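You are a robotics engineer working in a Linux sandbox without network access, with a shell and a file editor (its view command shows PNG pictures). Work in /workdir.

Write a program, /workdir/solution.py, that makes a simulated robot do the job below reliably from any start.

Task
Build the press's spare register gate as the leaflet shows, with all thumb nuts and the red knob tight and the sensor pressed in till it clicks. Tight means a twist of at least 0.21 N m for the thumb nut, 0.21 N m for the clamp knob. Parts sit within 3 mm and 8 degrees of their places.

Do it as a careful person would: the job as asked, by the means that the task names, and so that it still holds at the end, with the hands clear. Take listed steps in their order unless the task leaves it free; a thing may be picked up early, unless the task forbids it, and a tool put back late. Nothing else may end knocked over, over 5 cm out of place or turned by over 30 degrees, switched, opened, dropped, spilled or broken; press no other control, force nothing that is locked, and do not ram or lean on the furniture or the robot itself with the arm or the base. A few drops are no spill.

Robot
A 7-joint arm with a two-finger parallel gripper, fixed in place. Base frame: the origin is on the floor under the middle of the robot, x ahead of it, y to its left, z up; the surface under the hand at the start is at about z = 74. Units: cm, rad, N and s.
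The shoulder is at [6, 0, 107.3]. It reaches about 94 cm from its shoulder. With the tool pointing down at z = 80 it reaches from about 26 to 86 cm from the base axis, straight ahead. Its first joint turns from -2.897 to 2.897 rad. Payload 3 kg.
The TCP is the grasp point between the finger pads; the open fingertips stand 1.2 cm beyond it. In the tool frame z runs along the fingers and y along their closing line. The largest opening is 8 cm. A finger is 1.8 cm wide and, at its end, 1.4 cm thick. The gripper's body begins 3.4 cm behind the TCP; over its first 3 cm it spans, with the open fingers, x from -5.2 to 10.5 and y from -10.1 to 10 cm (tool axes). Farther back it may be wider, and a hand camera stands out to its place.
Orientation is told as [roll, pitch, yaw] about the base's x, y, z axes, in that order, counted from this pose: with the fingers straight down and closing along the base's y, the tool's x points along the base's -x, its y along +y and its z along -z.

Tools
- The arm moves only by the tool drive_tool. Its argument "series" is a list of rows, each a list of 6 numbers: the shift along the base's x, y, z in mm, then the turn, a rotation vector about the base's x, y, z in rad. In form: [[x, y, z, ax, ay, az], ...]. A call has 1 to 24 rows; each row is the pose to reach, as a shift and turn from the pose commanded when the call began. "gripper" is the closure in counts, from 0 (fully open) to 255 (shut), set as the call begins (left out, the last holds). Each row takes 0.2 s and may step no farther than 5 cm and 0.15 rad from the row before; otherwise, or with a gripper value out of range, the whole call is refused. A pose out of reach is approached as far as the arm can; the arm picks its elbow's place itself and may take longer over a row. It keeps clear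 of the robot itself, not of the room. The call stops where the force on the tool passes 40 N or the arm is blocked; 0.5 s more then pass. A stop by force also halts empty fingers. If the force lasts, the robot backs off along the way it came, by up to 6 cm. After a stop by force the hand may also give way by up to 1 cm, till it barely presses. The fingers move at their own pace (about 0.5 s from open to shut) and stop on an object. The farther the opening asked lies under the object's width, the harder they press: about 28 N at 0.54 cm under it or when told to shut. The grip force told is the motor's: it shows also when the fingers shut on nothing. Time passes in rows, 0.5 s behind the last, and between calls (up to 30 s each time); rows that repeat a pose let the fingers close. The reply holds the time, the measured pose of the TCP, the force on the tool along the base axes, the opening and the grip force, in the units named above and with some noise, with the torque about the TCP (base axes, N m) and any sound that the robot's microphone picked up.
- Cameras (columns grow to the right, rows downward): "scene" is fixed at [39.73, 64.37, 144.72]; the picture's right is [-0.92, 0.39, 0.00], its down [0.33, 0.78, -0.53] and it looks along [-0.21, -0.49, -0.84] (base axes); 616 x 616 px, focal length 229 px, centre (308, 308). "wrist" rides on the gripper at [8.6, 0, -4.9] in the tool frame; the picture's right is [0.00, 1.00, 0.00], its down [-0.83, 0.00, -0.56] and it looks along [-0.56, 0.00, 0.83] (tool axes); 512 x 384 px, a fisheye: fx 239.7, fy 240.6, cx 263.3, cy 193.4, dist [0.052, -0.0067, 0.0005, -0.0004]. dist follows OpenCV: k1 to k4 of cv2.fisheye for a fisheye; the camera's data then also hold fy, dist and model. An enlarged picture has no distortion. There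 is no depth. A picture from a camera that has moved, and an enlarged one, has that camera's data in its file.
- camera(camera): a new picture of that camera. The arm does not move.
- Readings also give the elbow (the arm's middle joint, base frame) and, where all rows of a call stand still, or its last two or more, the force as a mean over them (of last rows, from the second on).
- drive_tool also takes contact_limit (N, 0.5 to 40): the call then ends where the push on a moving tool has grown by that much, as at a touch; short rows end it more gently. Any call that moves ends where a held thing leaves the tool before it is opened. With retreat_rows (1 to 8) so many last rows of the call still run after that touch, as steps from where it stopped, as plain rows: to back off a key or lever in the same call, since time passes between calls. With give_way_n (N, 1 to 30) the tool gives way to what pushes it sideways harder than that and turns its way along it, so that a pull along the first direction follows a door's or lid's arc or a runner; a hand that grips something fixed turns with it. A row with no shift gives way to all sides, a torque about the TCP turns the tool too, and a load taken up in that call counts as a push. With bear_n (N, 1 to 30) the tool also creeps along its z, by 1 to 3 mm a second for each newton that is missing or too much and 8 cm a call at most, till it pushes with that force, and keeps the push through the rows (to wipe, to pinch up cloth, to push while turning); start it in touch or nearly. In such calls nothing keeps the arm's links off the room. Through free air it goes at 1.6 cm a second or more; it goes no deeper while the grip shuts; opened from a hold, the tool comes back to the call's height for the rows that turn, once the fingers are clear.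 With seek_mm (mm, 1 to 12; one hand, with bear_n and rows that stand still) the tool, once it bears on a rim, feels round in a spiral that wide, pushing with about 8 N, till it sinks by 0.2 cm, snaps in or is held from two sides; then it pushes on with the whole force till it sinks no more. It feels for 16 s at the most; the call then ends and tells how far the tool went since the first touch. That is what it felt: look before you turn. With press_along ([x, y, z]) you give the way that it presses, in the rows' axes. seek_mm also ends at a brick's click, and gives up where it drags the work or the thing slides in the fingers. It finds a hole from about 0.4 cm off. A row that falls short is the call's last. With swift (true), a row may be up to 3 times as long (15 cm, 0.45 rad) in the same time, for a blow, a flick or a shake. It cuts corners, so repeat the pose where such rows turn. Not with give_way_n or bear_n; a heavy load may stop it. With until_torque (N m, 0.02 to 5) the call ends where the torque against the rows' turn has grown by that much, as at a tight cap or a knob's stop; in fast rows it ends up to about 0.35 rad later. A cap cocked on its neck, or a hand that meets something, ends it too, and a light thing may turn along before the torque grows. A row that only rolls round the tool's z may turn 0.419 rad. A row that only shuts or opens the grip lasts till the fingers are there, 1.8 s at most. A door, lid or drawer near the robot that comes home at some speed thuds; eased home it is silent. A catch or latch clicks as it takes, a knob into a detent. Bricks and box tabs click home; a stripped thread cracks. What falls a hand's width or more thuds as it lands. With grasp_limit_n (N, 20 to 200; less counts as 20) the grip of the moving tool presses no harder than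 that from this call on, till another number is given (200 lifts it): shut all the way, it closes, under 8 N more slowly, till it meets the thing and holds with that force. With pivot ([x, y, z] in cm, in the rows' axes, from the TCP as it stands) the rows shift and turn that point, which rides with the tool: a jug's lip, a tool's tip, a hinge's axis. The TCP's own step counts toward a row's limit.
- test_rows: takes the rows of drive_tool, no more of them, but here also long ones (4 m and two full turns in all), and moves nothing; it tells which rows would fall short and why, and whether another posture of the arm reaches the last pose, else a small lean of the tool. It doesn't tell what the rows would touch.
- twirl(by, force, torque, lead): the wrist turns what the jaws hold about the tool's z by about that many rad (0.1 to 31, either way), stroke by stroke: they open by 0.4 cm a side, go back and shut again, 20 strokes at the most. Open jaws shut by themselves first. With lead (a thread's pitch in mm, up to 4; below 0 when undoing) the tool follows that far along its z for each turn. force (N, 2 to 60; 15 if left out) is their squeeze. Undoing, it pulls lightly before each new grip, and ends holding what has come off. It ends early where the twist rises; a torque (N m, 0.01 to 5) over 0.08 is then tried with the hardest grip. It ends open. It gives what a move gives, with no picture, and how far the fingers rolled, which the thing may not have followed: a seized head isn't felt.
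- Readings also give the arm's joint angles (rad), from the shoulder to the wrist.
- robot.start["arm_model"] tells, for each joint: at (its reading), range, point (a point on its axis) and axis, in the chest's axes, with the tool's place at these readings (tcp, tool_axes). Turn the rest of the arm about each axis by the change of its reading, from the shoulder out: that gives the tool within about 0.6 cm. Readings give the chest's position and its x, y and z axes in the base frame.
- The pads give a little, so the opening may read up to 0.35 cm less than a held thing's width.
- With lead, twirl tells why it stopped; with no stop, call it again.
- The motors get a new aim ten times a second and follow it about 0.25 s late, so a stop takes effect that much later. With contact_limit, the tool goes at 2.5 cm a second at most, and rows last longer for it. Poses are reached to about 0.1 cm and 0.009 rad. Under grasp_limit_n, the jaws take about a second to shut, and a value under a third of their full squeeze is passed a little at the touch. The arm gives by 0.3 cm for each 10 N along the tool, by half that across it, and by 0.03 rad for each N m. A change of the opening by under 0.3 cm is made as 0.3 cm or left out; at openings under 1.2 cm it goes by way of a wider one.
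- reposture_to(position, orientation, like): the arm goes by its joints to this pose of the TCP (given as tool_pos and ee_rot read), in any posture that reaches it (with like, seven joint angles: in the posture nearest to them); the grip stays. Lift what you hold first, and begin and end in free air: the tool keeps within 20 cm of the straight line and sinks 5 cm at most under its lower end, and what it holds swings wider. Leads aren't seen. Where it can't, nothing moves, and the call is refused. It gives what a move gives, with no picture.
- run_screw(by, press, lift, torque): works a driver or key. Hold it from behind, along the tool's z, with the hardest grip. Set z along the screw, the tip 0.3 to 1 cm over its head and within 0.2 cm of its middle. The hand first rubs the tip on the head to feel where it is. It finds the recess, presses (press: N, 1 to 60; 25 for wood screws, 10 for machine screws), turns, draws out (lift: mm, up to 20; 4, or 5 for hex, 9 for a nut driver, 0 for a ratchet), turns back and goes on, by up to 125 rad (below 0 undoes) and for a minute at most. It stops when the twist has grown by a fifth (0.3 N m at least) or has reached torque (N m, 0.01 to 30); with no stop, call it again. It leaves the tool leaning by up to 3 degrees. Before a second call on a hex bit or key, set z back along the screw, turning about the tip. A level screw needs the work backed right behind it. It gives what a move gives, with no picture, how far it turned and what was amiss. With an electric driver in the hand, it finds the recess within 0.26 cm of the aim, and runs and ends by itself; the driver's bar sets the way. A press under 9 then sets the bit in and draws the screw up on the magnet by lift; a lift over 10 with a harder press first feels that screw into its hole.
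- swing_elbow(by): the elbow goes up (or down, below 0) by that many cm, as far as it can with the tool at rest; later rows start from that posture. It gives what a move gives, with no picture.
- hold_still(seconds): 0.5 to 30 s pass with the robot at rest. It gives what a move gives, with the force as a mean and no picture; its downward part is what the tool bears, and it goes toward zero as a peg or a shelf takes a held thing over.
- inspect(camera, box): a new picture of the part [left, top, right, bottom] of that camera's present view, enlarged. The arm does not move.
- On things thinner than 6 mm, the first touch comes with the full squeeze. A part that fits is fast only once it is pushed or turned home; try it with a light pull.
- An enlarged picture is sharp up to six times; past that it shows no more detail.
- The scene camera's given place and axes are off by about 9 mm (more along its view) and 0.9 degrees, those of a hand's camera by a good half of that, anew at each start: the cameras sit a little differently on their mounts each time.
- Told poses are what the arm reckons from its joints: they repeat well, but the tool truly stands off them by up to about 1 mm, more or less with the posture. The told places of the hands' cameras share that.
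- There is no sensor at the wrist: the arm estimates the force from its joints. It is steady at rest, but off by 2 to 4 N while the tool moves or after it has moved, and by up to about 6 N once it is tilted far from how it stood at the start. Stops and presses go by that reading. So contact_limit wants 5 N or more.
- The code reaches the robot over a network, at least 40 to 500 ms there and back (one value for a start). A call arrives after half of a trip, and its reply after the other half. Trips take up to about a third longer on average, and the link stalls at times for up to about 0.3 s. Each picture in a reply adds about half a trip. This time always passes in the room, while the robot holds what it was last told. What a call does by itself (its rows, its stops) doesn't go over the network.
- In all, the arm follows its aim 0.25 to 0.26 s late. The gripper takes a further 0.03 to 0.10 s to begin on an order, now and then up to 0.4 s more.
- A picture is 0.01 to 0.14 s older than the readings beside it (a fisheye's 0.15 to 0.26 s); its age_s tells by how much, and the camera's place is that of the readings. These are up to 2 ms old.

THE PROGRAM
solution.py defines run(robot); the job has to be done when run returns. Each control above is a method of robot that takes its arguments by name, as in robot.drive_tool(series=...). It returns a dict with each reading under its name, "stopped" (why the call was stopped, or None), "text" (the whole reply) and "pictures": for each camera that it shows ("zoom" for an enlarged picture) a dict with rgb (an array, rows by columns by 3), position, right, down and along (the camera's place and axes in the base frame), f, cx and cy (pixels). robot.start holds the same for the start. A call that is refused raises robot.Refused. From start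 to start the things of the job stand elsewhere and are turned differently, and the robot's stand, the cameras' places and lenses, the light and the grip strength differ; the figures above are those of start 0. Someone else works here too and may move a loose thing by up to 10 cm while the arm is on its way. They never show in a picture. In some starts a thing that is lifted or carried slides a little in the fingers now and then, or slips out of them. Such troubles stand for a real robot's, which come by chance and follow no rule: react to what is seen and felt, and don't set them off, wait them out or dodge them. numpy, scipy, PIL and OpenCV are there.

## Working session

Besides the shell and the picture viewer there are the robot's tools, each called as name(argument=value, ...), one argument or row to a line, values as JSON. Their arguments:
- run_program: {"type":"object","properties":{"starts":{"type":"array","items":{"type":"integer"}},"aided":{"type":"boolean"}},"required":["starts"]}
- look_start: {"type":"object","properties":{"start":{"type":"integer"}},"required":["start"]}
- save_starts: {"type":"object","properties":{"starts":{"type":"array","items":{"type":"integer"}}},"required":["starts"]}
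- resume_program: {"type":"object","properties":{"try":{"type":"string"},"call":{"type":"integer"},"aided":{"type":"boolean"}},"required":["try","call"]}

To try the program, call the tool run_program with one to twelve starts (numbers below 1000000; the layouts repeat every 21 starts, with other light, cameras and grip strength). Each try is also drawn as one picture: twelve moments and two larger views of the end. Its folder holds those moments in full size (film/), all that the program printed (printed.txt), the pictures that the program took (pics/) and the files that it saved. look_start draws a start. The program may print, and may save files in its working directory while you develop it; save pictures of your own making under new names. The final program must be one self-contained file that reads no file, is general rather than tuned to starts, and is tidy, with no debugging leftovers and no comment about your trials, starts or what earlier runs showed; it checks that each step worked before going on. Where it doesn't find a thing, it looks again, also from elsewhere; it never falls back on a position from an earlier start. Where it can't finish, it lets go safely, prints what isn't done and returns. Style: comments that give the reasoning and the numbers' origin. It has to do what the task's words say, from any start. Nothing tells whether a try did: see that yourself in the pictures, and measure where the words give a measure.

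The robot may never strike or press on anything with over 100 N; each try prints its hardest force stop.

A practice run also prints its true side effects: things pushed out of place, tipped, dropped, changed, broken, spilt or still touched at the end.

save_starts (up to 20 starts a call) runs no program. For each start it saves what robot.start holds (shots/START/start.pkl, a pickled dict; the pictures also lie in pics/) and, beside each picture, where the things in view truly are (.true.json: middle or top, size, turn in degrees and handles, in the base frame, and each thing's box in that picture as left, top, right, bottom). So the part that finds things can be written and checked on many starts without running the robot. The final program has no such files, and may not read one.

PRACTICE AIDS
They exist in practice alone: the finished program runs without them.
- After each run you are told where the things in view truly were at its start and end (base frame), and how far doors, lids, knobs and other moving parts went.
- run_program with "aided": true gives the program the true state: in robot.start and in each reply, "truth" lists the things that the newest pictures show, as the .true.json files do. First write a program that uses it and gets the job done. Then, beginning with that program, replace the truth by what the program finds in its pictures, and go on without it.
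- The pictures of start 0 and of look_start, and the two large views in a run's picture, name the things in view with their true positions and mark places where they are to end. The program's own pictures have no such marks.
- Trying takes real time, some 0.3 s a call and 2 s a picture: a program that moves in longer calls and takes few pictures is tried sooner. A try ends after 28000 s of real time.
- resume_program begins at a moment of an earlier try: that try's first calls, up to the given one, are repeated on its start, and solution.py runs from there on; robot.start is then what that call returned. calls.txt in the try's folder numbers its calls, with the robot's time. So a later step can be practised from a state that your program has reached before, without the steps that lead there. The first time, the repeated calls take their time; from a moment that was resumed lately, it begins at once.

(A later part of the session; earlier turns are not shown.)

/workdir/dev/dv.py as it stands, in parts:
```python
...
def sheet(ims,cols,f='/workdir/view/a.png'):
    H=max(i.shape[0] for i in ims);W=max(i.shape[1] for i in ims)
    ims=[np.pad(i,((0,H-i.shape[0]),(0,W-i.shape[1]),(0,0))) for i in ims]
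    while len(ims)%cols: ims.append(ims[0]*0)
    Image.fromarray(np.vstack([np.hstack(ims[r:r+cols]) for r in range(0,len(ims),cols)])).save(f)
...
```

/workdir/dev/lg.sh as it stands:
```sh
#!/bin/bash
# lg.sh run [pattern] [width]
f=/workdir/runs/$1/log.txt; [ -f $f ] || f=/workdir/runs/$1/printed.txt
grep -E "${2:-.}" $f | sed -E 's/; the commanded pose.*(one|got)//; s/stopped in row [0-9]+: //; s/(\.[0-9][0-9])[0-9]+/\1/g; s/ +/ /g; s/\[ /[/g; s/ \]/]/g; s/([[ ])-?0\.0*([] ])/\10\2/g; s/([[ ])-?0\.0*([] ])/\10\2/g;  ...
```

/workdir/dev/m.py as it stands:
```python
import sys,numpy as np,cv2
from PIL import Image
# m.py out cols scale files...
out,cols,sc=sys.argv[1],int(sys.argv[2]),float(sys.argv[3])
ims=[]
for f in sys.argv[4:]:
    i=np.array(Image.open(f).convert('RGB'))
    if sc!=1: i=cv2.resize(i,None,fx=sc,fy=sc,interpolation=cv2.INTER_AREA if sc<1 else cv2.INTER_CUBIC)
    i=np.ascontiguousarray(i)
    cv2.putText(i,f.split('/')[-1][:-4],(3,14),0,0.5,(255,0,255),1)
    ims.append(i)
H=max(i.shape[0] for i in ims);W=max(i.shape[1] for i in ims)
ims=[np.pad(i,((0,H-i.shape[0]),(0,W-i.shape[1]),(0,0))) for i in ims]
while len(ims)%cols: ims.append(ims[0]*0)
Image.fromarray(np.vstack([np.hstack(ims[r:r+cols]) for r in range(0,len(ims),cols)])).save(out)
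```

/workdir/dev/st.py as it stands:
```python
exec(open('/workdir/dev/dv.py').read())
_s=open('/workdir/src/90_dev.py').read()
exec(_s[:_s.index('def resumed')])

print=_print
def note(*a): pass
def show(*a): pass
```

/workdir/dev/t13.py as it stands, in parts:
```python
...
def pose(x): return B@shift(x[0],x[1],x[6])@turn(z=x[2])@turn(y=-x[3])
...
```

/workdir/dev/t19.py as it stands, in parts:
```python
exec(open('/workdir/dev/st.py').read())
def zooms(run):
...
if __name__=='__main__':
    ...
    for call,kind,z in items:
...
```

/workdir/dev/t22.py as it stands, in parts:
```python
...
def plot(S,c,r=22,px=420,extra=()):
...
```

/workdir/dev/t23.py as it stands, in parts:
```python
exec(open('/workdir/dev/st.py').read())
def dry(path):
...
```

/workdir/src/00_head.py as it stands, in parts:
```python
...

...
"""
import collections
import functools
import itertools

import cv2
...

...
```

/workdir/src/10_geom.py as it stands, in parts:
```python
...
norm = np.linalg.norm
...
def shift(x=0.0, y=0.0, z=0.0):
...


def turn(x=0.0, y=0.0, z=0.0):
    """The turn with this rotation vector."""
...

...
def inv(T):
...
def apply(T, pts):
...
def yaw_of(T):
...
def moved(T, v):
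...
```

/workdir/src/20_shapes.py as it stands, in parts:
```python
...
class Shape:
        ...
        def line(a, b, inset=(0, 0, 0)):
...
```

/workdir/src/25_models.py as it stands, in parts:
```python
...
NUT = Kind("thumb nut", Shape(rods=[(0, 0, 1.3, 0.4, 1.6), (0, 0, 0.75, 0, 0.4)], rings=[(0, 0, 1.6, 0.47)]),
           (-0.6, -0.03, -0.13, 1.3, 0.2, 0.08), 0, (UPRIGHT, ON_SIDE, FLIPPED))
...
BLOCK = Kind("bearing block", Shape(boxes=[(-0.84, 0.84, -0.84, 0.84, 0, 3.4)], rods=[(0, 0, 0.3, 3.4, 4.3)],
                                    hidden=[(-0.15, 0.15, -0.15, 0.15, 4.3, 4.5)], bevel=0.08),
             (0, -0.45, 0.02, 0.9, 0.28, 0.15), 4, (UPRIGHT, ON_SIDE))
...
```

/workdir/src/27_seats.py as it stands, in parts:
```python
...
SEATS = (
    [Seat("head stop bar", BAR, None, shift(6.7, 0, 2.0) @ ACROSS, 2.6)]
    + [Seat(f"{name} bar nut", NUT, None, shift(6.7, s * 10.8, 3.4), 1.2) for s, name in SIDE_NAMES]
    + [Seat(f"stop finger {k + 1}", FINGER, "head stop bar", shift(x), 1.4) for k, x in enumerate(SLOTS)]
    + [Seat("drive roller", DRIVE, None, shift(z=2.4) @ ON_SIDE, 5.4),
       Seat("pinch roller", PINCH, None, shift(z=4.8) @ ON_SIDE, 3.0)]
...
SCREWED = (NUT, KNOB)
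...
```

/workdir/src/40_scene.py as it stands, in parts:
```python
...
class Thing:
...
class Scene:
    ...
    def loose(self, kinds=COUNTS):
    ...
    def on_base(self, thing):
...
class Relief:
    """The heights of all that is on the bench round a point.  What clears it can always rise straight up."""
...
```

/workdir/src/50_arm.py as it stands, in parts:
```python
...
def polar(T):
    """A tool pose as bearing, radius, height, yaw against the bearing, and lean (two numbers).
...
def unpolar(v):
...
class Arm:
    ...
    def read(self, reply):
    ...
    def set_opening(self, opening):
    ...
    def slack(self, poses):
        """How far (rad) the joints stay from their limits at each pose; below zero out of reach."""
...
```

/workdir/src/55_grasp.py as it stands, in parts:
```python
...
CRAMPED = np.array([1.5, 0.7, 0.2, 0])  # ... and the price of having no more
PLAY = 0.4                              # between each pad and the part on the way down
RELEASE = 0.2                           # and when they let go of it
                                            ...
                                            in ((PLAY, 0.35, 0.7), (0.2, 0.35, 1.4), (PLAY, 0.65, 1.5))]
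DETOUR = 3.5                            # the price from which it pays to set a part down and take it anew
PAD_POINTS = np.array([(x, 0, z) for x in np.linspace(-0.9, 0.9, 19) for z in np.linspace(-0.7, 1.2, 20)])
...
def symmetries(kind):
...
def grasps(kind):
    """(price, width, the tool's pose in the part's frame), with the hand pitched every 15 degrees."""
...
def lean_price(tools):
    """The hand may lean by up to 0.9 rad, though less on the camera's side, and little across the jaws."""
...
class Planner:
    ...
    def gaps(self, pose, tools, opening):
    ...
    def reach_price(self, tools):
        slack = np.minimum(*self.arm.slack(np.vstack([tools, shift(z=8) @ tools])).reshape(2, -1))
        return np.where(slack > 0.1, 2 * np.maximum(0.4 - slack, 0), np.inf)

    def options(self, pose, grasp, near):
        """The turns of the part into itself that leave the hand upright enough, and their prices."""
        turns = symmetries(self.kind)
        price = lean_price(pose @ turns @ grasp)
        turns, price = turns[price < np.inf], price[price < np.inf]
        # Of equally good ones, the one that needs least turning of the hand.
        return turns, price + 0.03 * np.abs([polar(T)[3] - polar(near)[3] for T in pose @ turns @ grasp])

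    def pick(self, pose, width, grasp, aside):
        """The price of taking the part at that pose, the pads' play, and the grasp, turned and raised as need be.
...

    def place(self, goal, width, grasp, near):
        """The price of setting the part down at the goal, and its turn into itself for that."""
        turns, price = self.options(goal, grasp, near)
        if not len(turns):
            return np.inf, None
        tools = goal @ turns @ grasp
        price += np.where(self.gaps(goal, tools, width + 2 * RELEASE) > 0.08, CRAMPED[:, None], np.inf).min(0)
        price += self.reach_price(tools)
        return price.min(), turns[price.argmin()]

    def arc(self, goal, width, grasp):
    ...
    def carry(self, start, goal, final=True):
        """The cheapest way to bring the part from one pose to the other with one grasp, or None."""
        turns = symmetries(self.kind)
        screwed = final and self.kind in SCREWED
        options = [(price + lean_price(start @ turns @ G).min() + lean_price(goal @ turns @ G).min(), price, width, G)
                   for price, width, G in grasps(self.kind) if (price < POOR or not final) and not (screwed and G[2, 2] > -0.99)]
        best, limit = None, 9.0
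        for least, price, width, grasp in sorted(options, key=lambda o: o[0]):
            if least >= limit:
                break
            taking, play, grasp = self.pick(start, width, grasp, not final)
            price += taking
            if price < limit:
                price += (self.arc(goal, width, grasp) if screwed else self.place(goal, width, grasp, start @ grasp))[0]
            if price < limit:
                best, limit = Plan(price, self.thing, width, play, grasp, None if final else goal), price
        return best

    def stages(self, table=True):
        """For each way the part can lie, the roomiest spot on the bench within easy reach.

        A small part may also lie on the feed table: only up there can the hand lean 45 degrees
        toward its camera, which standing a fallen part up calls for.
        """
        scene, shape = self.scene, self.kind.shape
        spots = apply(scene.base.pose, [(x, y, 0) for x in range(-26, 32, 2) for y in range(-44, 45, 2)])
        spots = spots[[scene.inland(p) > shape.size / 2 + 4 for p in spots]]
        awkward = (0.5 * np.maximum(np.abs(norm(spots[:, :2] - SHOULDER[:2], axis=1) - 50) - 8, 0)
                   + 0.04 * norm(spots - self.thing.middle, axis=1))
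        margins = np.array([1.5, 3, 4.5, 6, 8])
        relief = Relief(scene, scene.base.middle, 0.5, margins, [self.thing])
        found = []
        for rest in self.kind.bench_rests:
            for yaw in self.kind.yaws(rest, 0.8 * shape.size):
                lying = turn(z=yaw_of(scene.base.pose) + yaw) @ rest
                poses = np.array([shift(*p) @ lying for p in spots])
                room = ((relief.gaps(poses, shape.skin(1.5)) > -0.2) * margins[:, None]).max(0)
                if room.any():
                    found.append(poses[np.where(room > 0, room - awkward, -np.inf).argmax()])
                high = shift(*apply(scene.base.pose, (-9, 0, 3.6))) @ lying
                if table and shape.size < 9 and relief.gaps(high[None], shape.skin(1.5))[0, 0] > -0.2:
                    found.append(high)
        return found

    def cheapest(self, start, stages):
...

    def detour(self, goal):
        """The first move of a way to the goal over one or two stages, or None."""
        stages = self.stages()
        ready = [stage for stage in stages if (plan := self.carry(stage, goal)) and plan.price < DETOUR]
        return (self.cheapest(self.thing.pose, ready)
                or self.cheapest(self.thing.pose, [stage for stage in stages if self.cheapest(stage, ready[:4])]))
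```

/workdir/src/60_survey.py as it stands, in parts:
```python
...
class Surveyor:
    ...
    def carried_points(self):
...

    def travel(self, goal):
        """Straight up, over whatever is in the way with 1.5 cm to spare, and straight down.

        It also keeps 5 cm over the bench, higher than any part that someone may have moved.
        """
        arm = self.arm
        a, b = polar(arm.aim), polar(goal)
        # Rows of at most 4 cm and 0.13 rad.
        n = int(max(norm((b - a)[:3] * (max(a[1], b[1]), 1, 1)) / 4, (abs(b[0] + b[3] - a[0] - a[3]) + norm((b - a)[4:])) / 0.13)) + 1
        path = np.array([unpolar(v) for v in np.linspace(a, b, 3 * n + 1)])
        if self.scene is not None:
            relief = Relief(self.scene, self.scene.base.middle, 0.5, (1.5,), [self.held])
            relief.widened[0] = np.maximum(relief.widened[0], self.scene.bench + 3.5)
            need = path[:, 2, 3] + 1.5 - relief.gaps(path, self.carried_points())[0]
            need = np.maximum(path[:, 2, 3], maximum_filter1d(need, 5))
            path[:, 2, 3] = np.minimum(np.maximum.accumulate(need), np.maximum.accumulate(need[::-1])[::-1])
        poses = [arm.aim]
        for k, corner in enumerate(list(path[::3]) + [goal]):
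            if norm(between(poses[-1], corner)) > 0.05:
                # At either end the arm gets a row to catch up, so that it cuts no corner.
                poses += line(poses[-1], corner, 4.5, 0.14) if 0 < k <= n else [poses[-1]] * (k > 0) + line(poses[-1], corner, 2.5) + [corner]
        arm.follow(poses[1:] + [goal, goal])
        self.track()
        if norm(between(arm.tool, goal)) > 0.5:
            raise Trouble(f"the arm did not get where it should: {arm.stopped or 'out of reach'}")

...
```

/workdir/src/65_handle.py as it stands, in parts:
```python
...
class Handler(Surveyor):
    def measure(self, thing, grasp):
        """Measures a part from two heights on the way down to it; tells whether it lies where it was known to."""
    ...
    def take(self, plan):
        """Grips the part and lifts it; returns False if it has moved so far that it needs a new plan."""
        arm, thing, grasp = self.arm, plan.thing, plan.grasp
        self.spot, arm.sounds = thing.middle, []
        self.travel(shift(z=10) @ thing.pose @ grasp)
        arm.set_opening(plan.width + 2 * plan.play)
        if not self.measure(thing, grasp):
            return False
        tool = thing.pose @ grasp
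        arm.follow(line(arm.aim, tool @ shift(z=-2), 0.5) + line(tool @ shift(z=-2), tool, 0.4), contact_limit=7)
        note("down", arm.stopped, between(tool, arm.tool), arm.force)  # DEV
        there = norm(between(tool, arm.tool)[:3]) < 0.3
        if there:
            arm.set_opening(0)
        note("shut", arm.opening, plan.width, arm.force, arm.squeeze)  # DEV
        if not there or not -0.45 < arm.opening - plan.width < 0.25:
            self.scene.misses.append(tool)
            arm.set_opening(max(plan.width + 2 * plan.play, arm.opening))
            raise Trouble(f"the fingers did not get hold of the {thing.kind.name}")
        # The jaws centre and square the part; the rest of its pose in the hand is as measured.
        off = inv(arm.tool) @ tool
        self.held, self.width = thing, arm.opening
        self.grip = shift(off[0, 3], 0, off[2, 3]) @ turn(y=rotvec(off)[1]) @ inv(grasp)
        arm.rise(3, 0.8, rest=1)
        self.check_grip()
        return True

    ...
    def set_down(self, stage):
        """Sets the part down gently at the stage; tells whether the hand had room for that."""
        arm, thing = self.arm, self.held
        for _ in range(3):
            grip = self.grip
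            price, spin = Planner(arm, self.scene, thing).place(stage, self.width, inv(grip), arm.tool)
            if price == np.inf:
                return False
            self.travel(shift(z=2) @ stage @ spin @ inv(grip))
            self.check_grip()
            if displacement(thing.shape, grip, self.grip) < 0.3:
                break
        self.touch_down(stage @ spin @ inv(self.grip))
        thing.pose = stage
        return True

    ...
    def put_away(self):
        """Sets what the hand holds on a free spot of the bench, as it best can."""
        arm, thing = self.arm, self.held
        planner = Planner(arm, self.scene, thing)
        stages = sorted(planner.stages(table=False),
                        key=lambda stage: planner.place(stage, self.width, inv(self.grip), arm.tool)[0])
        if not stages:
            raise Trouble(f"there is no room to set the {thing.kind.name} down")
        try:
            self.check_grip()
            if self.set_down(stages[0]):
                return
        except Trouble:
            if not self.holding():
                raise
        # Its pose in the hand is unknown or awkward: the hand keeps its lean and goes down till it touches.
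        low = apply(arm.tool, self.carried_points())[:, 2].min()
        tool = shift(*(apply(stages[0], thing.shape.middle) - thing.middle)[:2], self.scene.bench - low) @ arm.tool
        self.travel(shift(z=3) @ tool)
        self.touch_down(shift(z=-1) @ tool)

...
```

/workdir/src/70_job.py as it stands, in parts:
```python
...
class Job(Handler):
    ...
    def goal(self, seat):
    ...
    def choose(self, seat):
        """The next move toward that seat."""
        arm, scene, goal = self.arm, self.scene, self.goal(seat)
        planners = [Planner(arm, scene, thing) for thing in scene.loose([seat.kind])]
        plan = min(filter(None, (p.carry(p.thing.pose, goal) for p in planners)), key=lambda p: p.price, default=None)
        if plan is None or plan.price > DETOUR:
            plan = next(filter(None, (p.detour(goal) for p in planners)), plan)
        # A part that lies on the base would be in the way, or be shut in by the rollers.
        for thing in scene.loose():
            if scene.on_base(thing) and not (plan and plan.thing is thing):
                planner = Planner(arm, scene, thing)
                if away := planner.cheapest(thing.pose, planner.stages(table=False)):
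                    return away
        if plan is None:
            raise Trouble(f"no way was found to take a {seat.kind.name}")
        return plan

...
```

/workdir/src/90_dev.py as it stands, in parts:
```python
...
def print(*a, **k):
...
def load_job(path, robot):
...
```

```bash
cd /workdir; cat > dev/t25.py <<'EOF'
exec(open('/workdir/dev/t22.py').read().split("if __name__")[0])
def table(j,t,n=8):
    pl=Planner(j.arm,j.scene,t); print(t.kind.name,t.middle,apply(inv(j.scene.base.pose),t.middle))
    rows=[]
    for price,w,G in grasps(t.kind):
        turns,pr=pl.options(t.pose,G,j.arm.tool)
        for T in (t.pose@turns@G if len(turns) else []):
            g=pl.gaps(t.pose,T[None],w+2*PLAY)[0,0]; sl=min(j.arm.slack(np.array([T,shift(z=8)@T])))
            rows.append((min(g,.3)+min(sl,.3),w,apply(inv(t.pose)@T,(0,0,.5)).round(1),round(np.degrees(np.arccos(-T[2,2]))),round(polar(T)[3],1),round(g,2),round(sl,2)))
    for r in sorted(rows,key=lambda r:-r[0])[:n]: print(*r[1:])
if __name__=='__main__':
    j0=load_job('runs/024_start0/state355.pkl',None); j10=load_job('runs/024_start10/state491.pkl',None); j2=load_job('runs/024_start2/state355.pkl',None)
    b=j0.scene.loose([BLOCK])[0]; s=j10.scene.loose([NUT])[0]; b2=j2.scene.loose([BLOCK])[0]
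    sheet([plot(j0.scene,b.middle,22),plot(j10.scene,s.middle,16),plot(j2.scene,b2.middle,22)],3)
    table(j0,b); table(j10,s)
EOF
python dev/t25.py
```

```text
bearing block [73.765 51.363 76.252] [ 25.973 -25.815   2.289]
0.6 [0.  0.  4.1] 45 -2.2 2.98 0.32
2.3 [ 0.  -0.   2.7] 45 -2.2 1.63 0.27
0.6 [0.  0.  4.1] 45 3.3 0.62 0.11
0.6 [0.  0.  4.1] 30 0.9 1.4 0.07
0.6 [0.  0.  4.1] 45 0.2 -0.21 0.5
2.3 [-0.  -0.   2.7] 30 0.9 0.05 -0.04
1.68 [ 0. -0.  3.] 45 3.3 -0.43 0.11
1.68 [ 0.  -0.   2.8] 45 3.3 -0.73 0.11
thumb nut [49.825 32.976 74.794] [  1.05  -16.969   0.818]
2.8 [-0. -0.  1.] 45 -1.2 -1.7 0.93
2.8 [-0.  0.  1.] 45 -1.4 -1.71 0.98
2.8 [-0.  0.  1.] 30 2.0 -2.01 1.03
2.8 [ 0. -0.  1.] 30 1.7 -2.01 0.94
2.8 [ 0. -0.  1.] 45 -0.9 -2.04 0.87
2.8 [-0.  0.  1.] 45 -1.7 -2.05 0.91
2.8 [-0. -0.  1.] 15 -0.6 -2.36 0.99
2.8 [-0. -0.  1.] 45 -0.6 -2.39 0.82
```

View /workdir/view/a.png

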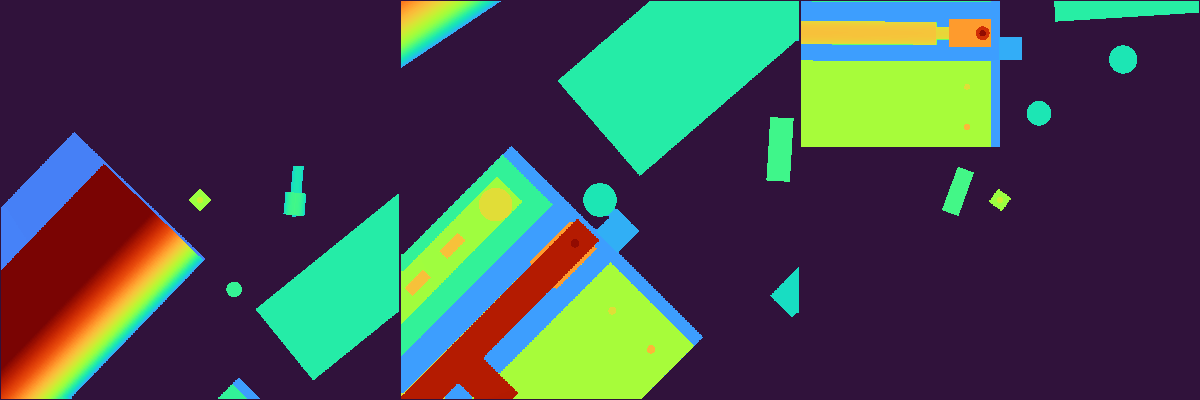

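```bash
cd /workdir; ls runs/024_start2/v3[5-9]*; sed -n 356,372p runs/024_start2/calls.txt | tr '\n' ';'; dev/lg.sh 024_start2 "^\[3[56][0-9]"; python dev/m.py view/a.png 3 0.8 runs/024_start2/v362_hand.jpg $(python - <<'EOF'
exec(open('/workdir/dev/t19.py').read().split("if __name__")[0])
Z=zooms('024_start2'); print(Z[367],Z[369])
EOF
)
```

```text
runs/024_start2/v350_hover.jpg
runs/024_start2/v355_sits.jpg
runs/024_start2/v360_take.jpg
356 656.4 s drive_tool;357 657.4 s drive_tool;358 657.5 s inspect;359 659.5 s drive_tool;360 659.6 s inspect;361 662.6 s drive_tool;362 663.8 s drive_tool;363 665.2 s drive_tool;364 667.5 s drive_tool;365 668.9 s drive_tool;366 671.6 s drive_tool;367 671.7 s inspect;368 674.3 s drive_tool;369 674.4 s inspect;370 688.5 s drive_tool;371 689.6 s drive_tool;372 692.0 s drive_tool;350 carrier .86 [-.06 -.02 .01] [0 0 0]
352 lowered False [0 .12 -.05 0 0 0] [1.2 -.4 1.]
355 sits left block .84 .80 [-.08 0 -.04] [0 0 0] T[.03 -.01 -.01] 0
355 ===== right block real 602s
355 plan bearing block .94 [39.15 10.01 76.24] pitch 14.99 False
358 far .82 [-.02 -.04 -.02 0 0 .13]
360 near .85 [-.01 -.05 -.04 0 0 .15] low -.05 T[-.03 -.07 0] 0
361 down None [.05 .01 0 0 0 0] [1.5 -.2 -.2]
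362 shut 1.62 1.68 [1. 0 .2] 28.8
363 STOP the held thing left the tool
363 PRINT right block: the bearing block slipped out of the hand
369 found bearing block [-18.44 -15.33 .84] [0 1. 0] .42
369 PRINT right block: no way was found to take a bearing blockTraceback (most recent call last):
  File "/workdir/dev/m.py", line 7, in <module>
    i=np.array(Image.open(f).convert('RGB'))
               ~~~~~~~~~~^^^
    fp = builtins.open(filename, "rb")
FileNotFoundError: [Errno 2] No such file or directory: 'runs/024_start2/v362_hand.jpg'
```

View /workdir/view/a.png

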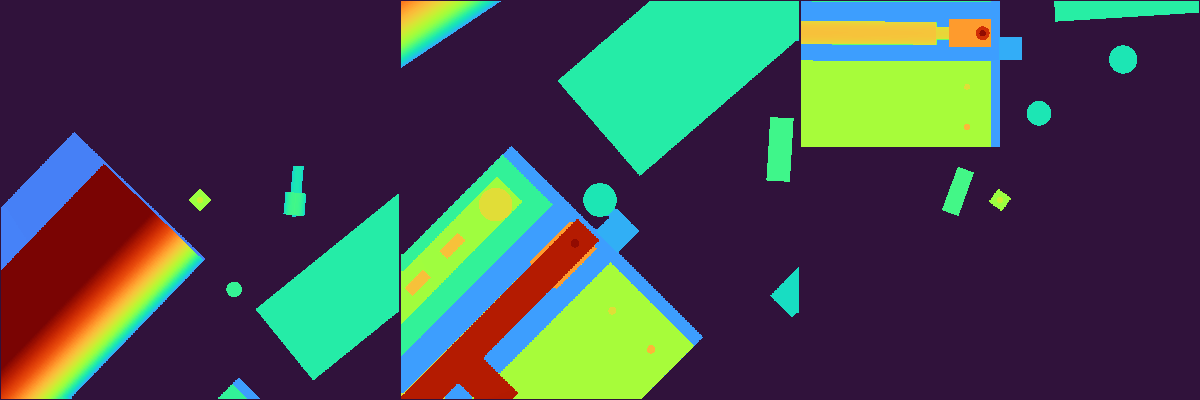

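```bash
cd /workdir; python dev/m.py view/a.png 2 0.8 runs/024_start2/v360_take.jpg $(python - <<'EOF'
exec(open('/workdir/dev/t19.py').read().split("if __name__")[0])
Z=zooms('024_start2'); print(Z[367],Z[369])
EOF
)
```

```text
(no output)
```

View /workdir/view/a.png

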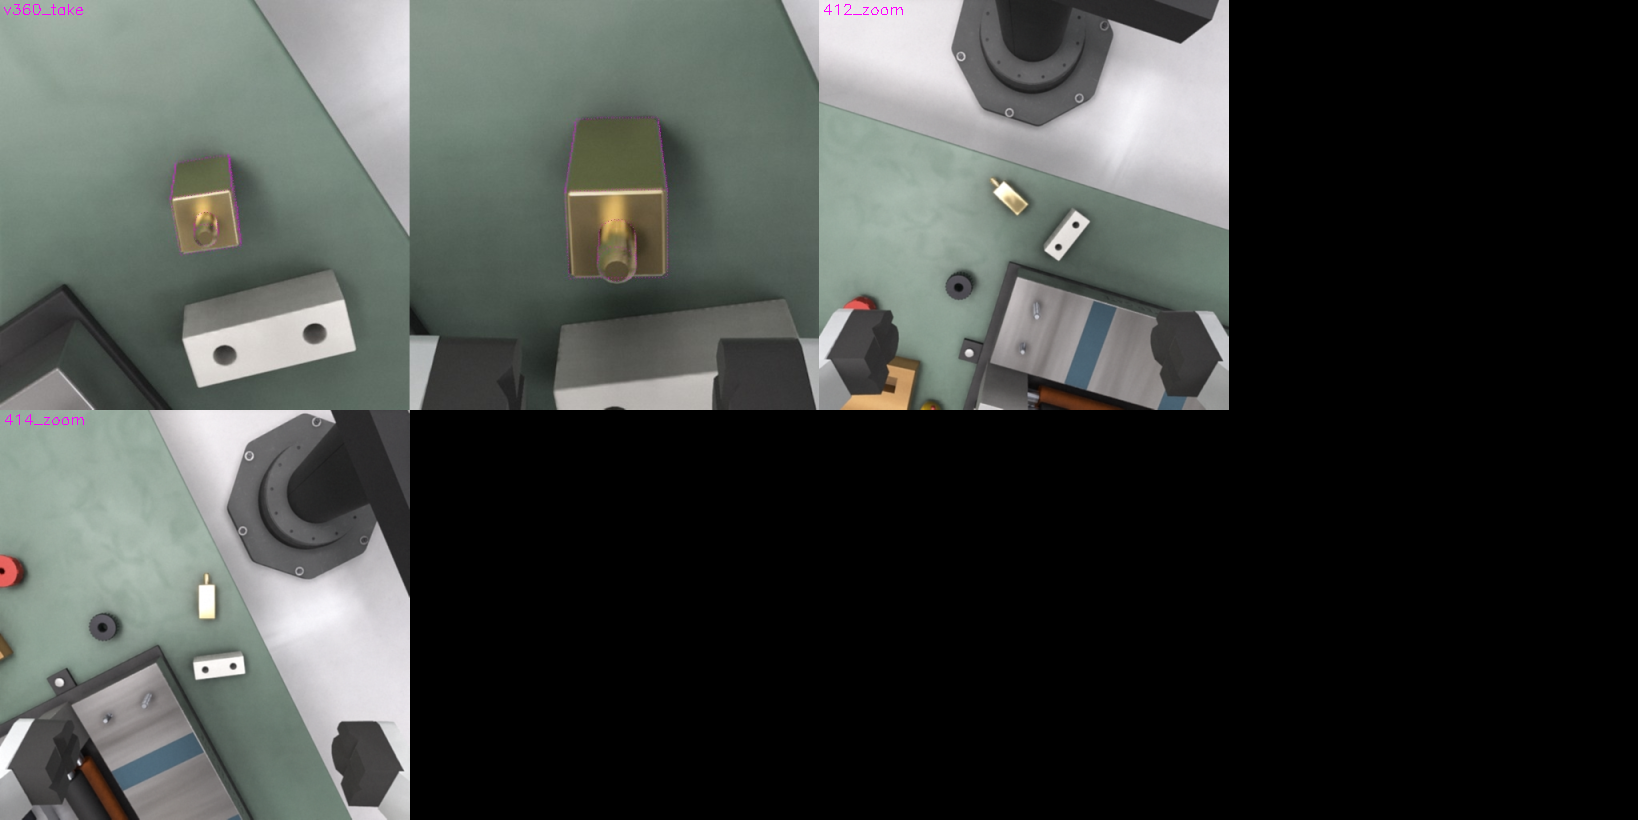

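```bash
cd /workdir; nproc; free -g | head -2; cat > dev/t26.py <<'EOF'
exec(open('/workdir/dev/t25.py').read().split("if __name__")[0])
j=load_job('runs/024_start0/state355.pkl',None)
seat=[s for s in SEATS if s.name=='right block'][0]
p=j.choose(seat)
class Stop(Exception): pass
def follow(poses,**k):
    P=np.array(poses); sl=j.arm.slack(P)
    for T,s in list(zip(P,sl))[::2]: print(polar(T).round(2),round(s,2))
    raise Stop
j.arm.follow=follow
try: j.travel(shift(z=10)@p.thing.pose@p.grasp)
except Stop: pass
print(j.arm.limits.T, j.arm.at); print(j.arm.points, j.arm.axes)
j=load_job('runs/024_start2/state355.pkl',None); b=j.scene.loose([BLOCK])[0]
b.pose=shift(38,7.7,74)@turn(z=0.7)@BLOCK.rests[1]
pl=Planner(j.arm,j.scene,b); goal=j.goal(seat)
for st in pl.stages():
    a=pl.carry(st,goal); c=pl.carry(b.pose,st,False)
    print(apply(inv(j.scene.base.pose),apply(st,BLOCK.shape.middle)).round(1),round(st[2,2]),a and round(a.price,1),c and round(c.price,1))
EOF
python dev/t26.py
```

```text
2
               total        used        free      shared  buff/cache   available
Mem:               3           0           3           0           0           3Traceback (most recent call last):
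  File "/workdir/dev/t26.py", line 1, in <module>
    exec(open('/workdir/dev/t25.py').read().split("if __name__")[0])
    ~~~~^^^^^^^^^^^^^^^^^^^^^^^^^^^^^^^^^^^^^^^^^^^^^^^^^^^^^^^^^^^^
  File "<string>", line 1
    exec(open('/workdir/dev/t22.py').read().split("
                                                  ^
SyntaxError: unterminated string literal (detected at line 1)
```

```bash
cd /workdir; cat >> dev/st.py <<'EOF'
def plot(S,c,r=22):
    R=Relief(S,np.array(c),2*r/400,(0,)); h=R.widened[0]-S.bench
    return np.ascontiguousarray(cv2.applyColorMap(np.clip(np.sqrt(np.maximum(h,0)/14)*255,0,255).astype(np.uint8),cv2.COLORMAP_TURBO)[::-1,::-1,::-1])
def zooms(run):
    calls=[int(l.split()[0]) for l in open(f'runs/{run}/calls.txt') if l.split()[-1]=='inspect']
    return dict(zip(calls,sorted(glob.glob(f'runs/{run}/pics/*_zoom.png'),key=lambda f:int(f.split('/')[-1][:-9]))))
SEAT={s.name:s for s in SEATS}
EOF
sed -i "1s/.*/exec(open('\/workdir\/dev\/st.py').read())/" dev/t26.py; python dev/t26.py
```

```text
[ 1.19 63.39 87.81  1.17 -0.   -0.27] 1.07
[ 1.19 63.39 89.84  1.17 -0.   -0.27] 1.07
[ 1.16 64.49 89.86  0.99 -0.   -0.22] 1.1
[ 1.13 65.59 89.86  0.82 -0.   -0.16] 1.14
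[ 1.11 66.69 89.86  0.65 -0.   -0.11] 1.21
[ 1.08 67.78 89.86  0.48 -0.   -0.06] 1.16
[ 1.05 68.88 89.86  0.3  -0.   -0.  ] 1.11
[ 1.02 69.98 89.86  0.13 -0.    0.05] 1.02
[ 0.99 71.08 89.86 -0.04 -0.    0.11] 0.88
[ 0.97 72.18 89.86 -0.22 -0.    0.16] 0.72
[ 0.94 73.28 89.86 -0.39 -0.    0.22] 0.55
[ 0.91 74.38 90.19 -0.56 -0.    0.27] 0.33
[ 0.88 75.48 91.52 -0.73 -0.    0.32] -0.03
[ 0.85 76.58 92.3  -0.91 -0.    0.38] -1.0
[ 0.83 77.68 93.96 -1.08 -0.    0.43] -1.0
[ 0.8  78.78 95.95 -1.25 -0.    0.49] -1.0
[ 0.77 79.88 97.54 -1.42 -0.    0.54] -1.0
[ 0.74 80.98 97.49 -1.6  -0.    0.6 ] -1.0
[ 0.72 82.07 96.65 -1.77 -0.    0.65] -0.04
[ 0.7  82.62 90.37 -1.85 -0.    0.68] 0.23
[ 0.67 83.72 89.76 -2.03 -0.    0.73] 0.4
[ 0.65 84.82 87.11 -2.2  -0.    0.79] 0.44
[ 0.65 84.82 87.11 -2.2  -0.    0.79] 0.44
[[-2.862 -1.728 -2.862  0.105 -2.862 -0.576 -3.648]
 [ 2.862  1.728  2.862  3.037  2.862  3.124  2.077]] [ 0.299 -0.531  0.037  2.437  0.02   1.236  0.324]
[[  6.     0.02 107.31]
 [  6.     0.02 107.31]
 [ -9.3   -4.69 134.56]
 [ -2.59  -2.3  138.73]
 [ 34.3   10.27 133.9 ]
 [ 34.3   10.27 133.9 ]
 [ 42.65  13.08 123.2 ]] [[ 0.     0.     1.   ]
 [-0.294  0.956  0.   ]
 [-0.484 -0.149  0.862]
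 [-0.325  0.946 -0.019]
 [ 0.895  0.301 -0.329]
 [-0.319  0.948 -0.   ]
 [ 0.     0.    -1.   ]]
[-14.  -36.    2.2] 1 0.8 None
[-9.   0.   5.8] 1 0.7 None
[-14.  -36.    2.2] 1 0.7 None
[-9.   0.   5.8] 1 0.8 None
[-14.  -34.    0.8] 0 None 1.7
[-9.   0.   4.4] 0 None 1.5
[-14.  -32.    0.8] 0 None 1.7
[-9.   0.   4.4] 0 None 1.4
[-14.  -34.    0.8] 0 None 1.7
[-9.   0.   4.4] 0 None 1.5
[-14.  -34.    0.8] 0 None 1.8
[-9.   0.   4.4] 0 None 1.5
[-14.  -34.    0.8] 0 None 1.8
[-9.   0.   4.4] 0 None 1.5
[-14.  -32.    0.8] 0 None 1.8
[-9.   0.   4.4] 0 None 1.5
[-12.  -34.    0.8] 0 None 1.7
[-9.   0.   4.4] 0 None 1.5
[-14.  -34.    0.8] 0 None 1.8
[-9.   0.   4.4] 0 None 1.5
```

```bash
cd /workdir; cat > dev/t27.py <<'EOF'
exec(open('/workdir/dev/st.py').read())
j=load_job('runs/024_start2/state355.pkl',None); b=j.scene.loose([BLOCK])[0]
print(j.scene.base.pose[:3,3],yaw_of(j.scene.base.pose))
b.pose=shift(38,7.7,74)@turn(z=0.7)@BLOCK.rests[1]
pl=Planner(j.arm,j.scene,b); goal=j.goal(SEAT['right block'])
st=pl.stages()[1]
def rows(pose,w,G):
    turns,pr=pl.options(pose,G,j.arm.tool); out=[]
    for T in (pose@turns@G if len(turns) else []):
        g=pl.gaps(pose,T[None],w+2*PLAY)[0,0]; sl=min(j.arm.slack(np.array([T,shift(z=8)@T])))
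        out.append((round(polar(T)[3],1),round(float(g),2),round(float(sl),2)))
    return str(out).replace('np.float64','')
for price,w,G in grasps(BLOCK):
    if w==1.68 and lean_price(b.pose@symmetries(BLOCK)@G).min()<9 and lean_price(st@symmetries(BLOCK)@G).min()<9:
        print(apply(G,(0,0,.5)).round(2),G[:3,0].round(2),'\n pick',rows(b.pose,w,G),'\n table',rows(st,w,G),'\n seat',rows(goal,w,G))
EOF
python dev/t27.py
```

```text
[57.525 25.021 73.995] -0.002683591553418095
[0.   0.   2.75] [-0.71  0.   -0.71] 
 pick [((-1.1), -1.24, 0.47)] 
 table [((-0.5), 1.62, -0.43), ((1.0), -5.17, 0.57), ((2.6), -2.19, 0.78), ((-2.1), -5.19, -0.58)] 
 seat [((-0.3), -6.28, -0.12), ((1.3), -2.16, 0.77), ((2.9), -6.28, 0.67), ((-1.8), -2.16, -0.43)]
[0.   0.   2.75] [-0.71  0.    0.71] 
 pick [((2.1), -3.47, 0.47)] 
 table [((-0.5), 1.37, 1.05), ((1.0), 0.57, 1.02), ((2.6), 1.62, -0.05), ((-2.1), 0.59, 0.57)] 
 seat [((-0.3), -6.28, 0.94), ((1.3), -0.18, 1.04), ((2.9), -6.28, -0.12), ((-1.8), -2.16, 0.77)]
[0.   0.   3.05] [-0.71  0.   -0.71] 
 pick [((-1.1), -0.87, 0.48)] 
 table [((-0.5), 1.92, -0.41), ((1.0), -4.87, 0.57), ((2.6), -1.89, 0.79), ((-2.1), -4.89, -0.58)] 
 seat [((-0.3), -5.98, -0.11), ((1.3), -1.86, 0.77), ((2.9), -5.98, 0.67), ((-1.8), -1.86, -0.43)]
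[0.   0.   3.05] [-0.71  0.    0.71] 
 pick [((2.1), -3.47, 0.48)] 
 table [((-0.5), 1.67, 1.05), ((1.0), 0.87, 1.02), ((2.6), 1.92, -0.05), ((-2.1), 0.89, 0.57)] 
 seat [((-0.3), -5.98, 0.95), ((1.3), 0.12, 1.04), ((2.9), -5.98, -0.11), ((-1.8), -1.86, 0.77)]
[0.  0.  1.7] [-0.71  0.   -0.71] 
 pick [((-1.1), -1.62, 0.45)] 
 table [((-0.5), 0.57, -0.49), ((1.0), -6.22, 0.58), ((2.6), -3.24, 0.78), ((-2.1), -6.24, -0.59)] 
 seat [((-0.3), -7.33, -0.13), ((1.3), -3.21, 0.78), ((2.9), -7.33, 0.67), ((-1.8), -3.21, -0.44)]
[0.  0.  1.7] [-0.71  0.    0.71] 
 pick [((2.0), -3.47, 0.45)] 
 table [((-0.5), 0.32, 1.03), ((1.0), -0.48, 1.02), ((2.6), 0.57, -0.05), ((-2.1), -0.46, 0.58)] 
 seat [((-0.3), -7.33, 0.92), ((1.3), -1.23, 1.04), ((2.9), -7.33, -0.13), ((-1.8), -3.21, 0.77)]
```

```bash
cd /workdir; cp -r src dev/src_024; python - <<'EOF'
import re
def sub(f,a,b):
    s=open(f).read(); assert s.count(a)==1,(f,a,s.count(a)); open(f,'w').write(s.replace(a,b))
g='src/55_grasp.py'
sub(g,'''DETOUR = 3.5 ''','''HOVER = 10                              # the height from which the hand comes down on a part
# The hand can pitch by 45 degrees one way and 30 the other before it meets the bench.  A fallen part
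# is therefore stood up 15 degrees short, and settles by itself: a block tips over only from 25.
TIP = np.pi / 12
DETOUR = 3.5 ''')
sub(g,"shift(z=8) @ tools","shift(z=HOVER) @ tools")
sub(g,'''    def place(self, goal, width, grasp, near):
        """The price of setting the part down at the goal, and its turn into itself for that."""
        turns, price = self.options(goal, grasp, near)
        if not len(turns):
            return np.inf, None
        tools = goal @ turns @ grasp
        price += np.where(self.gaps(goal, tools, width + 2 * RELEASE) > 0.08, CRAMPED[:, None], np.inf).min(0)
        price += self.reach_price(tools)
        return price.min(), turns[price.argmin()]
''','''    def place(self, goal, width, grasp, near, tips=(0,)):
        """The price of setting the part down at the goal, and its pose against the goal as it is let go."""
        best, skin = (np.inf, None), self.kind.shape.skin(1.0)
        for tip in tips:
            turns, price = self.options(goal, grasp @ turn(y=tip), near)
            if len(turns):
                tools = goal @ turns @ grasp @ turn(y=tip)
                tools[:, 2, 3] += [apply(goal, skin)[:, 2].min() - apply(T @ inv(grasp), skin)[:, 2].min() for T in tools]
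                price += np.where(self.gaps(goal, tools, width + 2 * RELEASE) > 0.08, CRAMPED[:, None], np.inf).min(0)
                price += self.reach_price(tools) + 6 * abs(tip)
                if price.min() < best[0]:
                    best = price.min(), inv(goal) @ tools[price.argmin()] @ inv(grasp)
        return best
''')
sub(g,'''        screwed = final and self.kind in SCREWED
        options = [(price + lean_price(start @ turns @ G).min() + lean_price(goal @ turns @ G).min(), price, width, G)
                   for''','''        screwed, tips = final and self.kind in SCREWED, (0,) if final else (0, TIP, -TIP)
        options = [(price + lean_price(start @ turns @ G).min() + min(lean_price(goal @ turns @ G @ turn(y=a)).min() for a in tips),
                    price, width, G)
                   for''')
sub(g,"self.place(goal, width, grasp, start @ grasp))[0]","self.place(goal, width, grasp, start @ grasp, tips))[0]")
sub(g,'''    def stages(self, table=True):
        """For each way the part can lie, the roomiest spot on the bench within easy reach.

        A small part may also lie on the feed table: only up there can the hand lean 45 degrees
        toward its camera, which standing a fallen part up calls for.
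        """
''','''    def effort(self):
        """The least price of lifting the part from where it lies."""
        best = np.inf
        for price, width, grasp in sorted(grasps(self.kind), key=lambda g: g[0] + self.leaning(self.thing.pose, g[2])):
            if price + self.leaning(self.thing.pose, grasp) < best:
                best = min(best, price + self.pick(self.thing.pose, width, grasp, True)[0])
        return best

    def stages(self):
        """For each way the part can lie, the roomiest spot on the bench within easy reach."""
''')
sub(g,'''                high = shift(*apply(scene.base.pose, (-9, 0, 3.6))) @ lying
                if table and shape.size < 9 and relief.gaps(high[None], shape.skin(1.5))[0, 0] > -0.2:
                    found.append(high)
''','')
sub(g,'''        turns = symmetries(self.kind)
        screwed, tips''','''        screwed, tips''')
sub(g,'''(price + lean_price(start @ turns @ G).min() + min(lean_price(goal @ turns @ G @ turn(y=a)).min() for a in tips),
                    price, width, G)
''','''(price + self.leaning(start, G) + min(self.leaning(goal, G @ turn(y=a)) for a in tips), price, width, G)
''')
sub(g,'''    def options(self, pose''','''    def leaning(self, pose, grasp):
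        return lean_price(pose @ symmetries(self.kind) @ grasp).min()

    def options(self, pose''')
s=open(g).read(); k=s.index("    def detour(")
open(g,'w').write(s[:k]+'''    def detour(self, goal):
        """The first move of the shortest way to the goal over up to three stages, or None."""
        stages = self.stages()
        ends = [stage for stage in stages if (plan := self.carry(stage, goal)) and plan.price < DETOUR]
        for _ in range(3):
            if plan := self.cheapest(self.thing.pose, ends):
                return plan
            stages = [stage for stage in stages if not any(stage is end for end in ends)]
            ends = [stage for stage in stages if any(self.carry(stage, end, False) for end in ends)]
        return None
''')
h='src/65_handle.py'
sub(h,"planner.stages(table=False),","planner.stages(),")
sub(h,"place(stage, self.width, inv(grip), arm.tool)","place(stage, self.width, inv(grip), arm.tool, (0, TIP, -TIP))")
sub(h,'''        self.travel(shift(z=10) @ thing.pose @ grasp)
        arm.set_opening(plan.width + 2 * plan.play)
        if not self.measure(thing, grasp):
            return False
''','''        self.scene.misses.append(thing.pose @ grasp)        # till it has worked
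        self.travel(shift(z=HOVER) @ thing.pose @ grasp)
        arm.set_opening(plan.width + 2 * plan.play)
        if not self.measure(thing, grasp):
            self.scene.misses.pop()
            return False
''')
sub(h,"            self.scene.misses.append(tool)\n","")
sub(h,'''        # The jaws centre''','''        self.scene.misses.pop()
        # The jaws centre''')
v='src/60_survey.py'
s=open(v).read(); a=s.index("    def travel("); b=s.index("        poses = [arm.aim]")
open(v,'w').write(s[:a]+'''    def route(self, corners):
        """Poses through these polar ones, three to a row, lifted 1.5 cm clear of all that is in the way.

        They also keep 5 cm over the bench, higher than any part that someone may have moved.
        """
        path = [unpolar(corners[0])]
        for a, b in zip(corners, corners[1:]):
            # Rows of at most 4 cm and 0.13 rad.
            rows = max(norm((b - a)[:3] * (max(a[1], b[1]), 1, 1)) / 4, (abs(b[0] + b[3] - a[0] - a[3]) + norm((b - a)[4:])) / 0.13)
            path += [unpolar(v) for v in np.linspace(a, b, 3 * int(rows) + 4)[1:]]
        path = np.array(path)
        if self.scene is not None:
            relief = Relief(self.scene, self.scene.base.middle, 0.5, (1.5,), [self.held])
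            relief.widened[0] = np.maximum(relief.widened[0], self.scene.bench + 3.5)
            need = path[:, 2, 3] + 1.5 - relief.gaps(path, self.carried_points())[0]
            need = np.maximum(path[:, 2, 3], maximum_filter1d(need, 5))
            path[:, 2, 3] = np.minimum(np.maximum.accumulate(need), np.maximum.accumulate(need[::-1])[::-1])
        return path[::3]

    def travel(self, goal):
        """Straight up, over whatever is in the way, and straight down."""
        arm = self.arm
        a, b = polar(arm.aim), polar(goal)
        path = self.route([a, b])
        if arm.slack(path).min() < 0.1:
            # Only from 45 to 62 cm off the shoulder can the hand take every turn and lean.
            easy = [np.r_[v[0], np.clip(v[1], 45, 62), v[2:]] for v in (a, b)]
            paths = [path, self.route([a, *easy, b])]
            path = max(paths, key=lambda p: np.minimum(arm.slack(p) - 0.1, 0).sum())
'''+s[b:])
sub(v,"enumerate(list(path[::3]) + [goal])","enumerate(list(path) + [goal])")
sub(v,"poses += line(poses[-1], corner, 4.5, 0.14) if 0 < k <= n else [poses[-1]] * (k > 0) + line(poses[-1], corner, 2.5) + [corner]",
"""if 0 < k < len(path):
                    poses += line(poses[-1], corner, 4.5, 0.14)
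                else:
                    poses += [poses[-1]] * (k > 0) + line(poses[-1], corner, 2.5) + [corner]""")
sub(v,"                # At either end the arm gets a row to catch up, so that it cuts no corner.\n","")
sub(v,"                else:\n                    poses += [poses[-1]] *","                else:           # at either end the arm gets a row to catch up, so that it cuts no corner\n                    poses += [poses[-1]] *")
j='src/70_job.py'
sub(j,'''        # A part that lies on the base would be in the way, or be shut in by the rollers.
        for thing in scene.loose():
            if scene.on_base(thing) and not (plan and plan.thing is thing):
                planner = Planner(arm, scene, thing)
                if away := planner.cheapest(thing.pose, planner.stages(table=False)):
                    return away
''','''        # First of all, parts are moved that lie on the base, or that this step would shut in.
        later = copy.copy(scene)
        later.things = scene.things + [Thing(seat.kind, goal)]
        for thing in scene.loose():
            if not (plan and plan.thing is thing) and norm((thing.middle - goal[:3, 3])[:2]) < 12 + seat.kind.shape.size / 2:
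                planner, effort = Planner(arm, scene, thing), Planner(arm, later, thing).effort()
                if scene.on_base(thing) or (effort > DETOUR and effort > planner.effort() + 1):
                    if away := planner.cheapest(thing.pose, planner.stages()):
                        return away
''')
sub('src/00_head.py',"import collections\n","import collections\nimport copy\n")
EOF
dev/build.sh; python dev/t26.py | tail -45 | head -32; python dev/t23.py 024_start0 024_start10 024_start2 024_start11
```

```text
1976 solution.py
[ 1.06 62.   89.84  0.39 -0.   -0.03] 1.06
[ 1.04 62.   89.84  0.22 -0.    0.03] 1.11
[ 1.01 62.   89.84  0.04 -0.    0.08] 1.16
[ 0.98 62.   89.84 -0.13 -0.    0.13] 1.21
[ 0.95 62.   89.84 -0.3  -0.    0.19] 1.21
[ 0.92 62.   89.84 -0.47 -0.    0.24] 1.19
[ 0.9  62.   89.84 -0.65 -0.    0.3 ] 1.18
[ 0.87 62.   89.84 -0.82 -0.    0.35] 1.17
[ 0.84 62.   90.25 -0.99 -0.    0.41] 1.17
[ 0.81 62.   90.27 -1.16 -0.    0.46] 1.18
[ 0.78 62.   90.06 -1.34 -0.    0.51] 1.14
[ 0.76 62.   89.58 -1.51 -0.    0.57] 1.07
[ 0.73 62.   87.11 -1.68 -0.    0.62] 1.04
[ 0.7  62.   87.11 -1.85 -0.    0.68] 1.02
[ 0.67 62.   87.11 -2.03 -0.    0.73] 0.99
[ 0.65 62.   87.11 -2.2  -0.    0.79] 0.94
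[ 0.65 69.61 87.11 -2.2  -0.    0.79] 0.85
[ 0.65 77.22 87.11 -2.2  -0.    0.79] 0.65
[ 0.65 84.82 87.11 -2.2  -0.    0.79] 0.44
[ 0.65 84.82 87.11 -2.2  -0.    0.79] 0.44
[[-2.862 -1.728 -2.862  0.105 -2.862 -0.576 -3.648]
 [ 2.862  1.728  2.862  3.037  2.862  3.124  2.077]] [ 0.299 -0.531  0.037  2.437  0.02   1.236  0.324]
[[  6.     0.02 107.31]
 [  6.     0.02 107.31]
 [ -9.3   -4.69 134.56]
 [ -2.59  -2.3  138.73]
 [ 34.3   10.27 133.9 ]
 [ 34.3   10.27 133.9 ]
 [ 42.65  13.08 123.2 ]] [[ 0.     0.     1.   ]
 [-0.294  0.956  0.   ]
 [-0.484 -0.149  0.862]
 [-0.325  0.946 -0.019]
024_start0 n25 c937: bar 3.4/15/w2.8; arc1.7 arc1.0 block 4.7/45/w2.3->S arc3.0 arc3.0 sensor 0.1/0/w2.2->S sensor 2.7/45/w2.2; arc1.5  23
024_start10 n25 c956: arc1.8 arc0.9 nut 2.8/15/w2.8->S arc3.0 arc3.0 sensor 0.4/15/w2.2->S sensor 2.4/45/w2.2; arc1.4  24
024_start2 n25 c870: bar 3.2/0/w2.8->S arc1.7 arc1.2 arc3.0 arc3.0 sensor 4.4/15/w5.55->S sensor 2.7/45/w2.2; arc0.8  93
024_start11 n25 c919: arc1.7 arc1.1 finger 0.4/0/w2.0->S arc3.0 arc3.0 sensor 2.2/15/w5.55->S sensor 2.5/45/w2.2; knob 0.5/15/w3.2->S arc1.4  38
```

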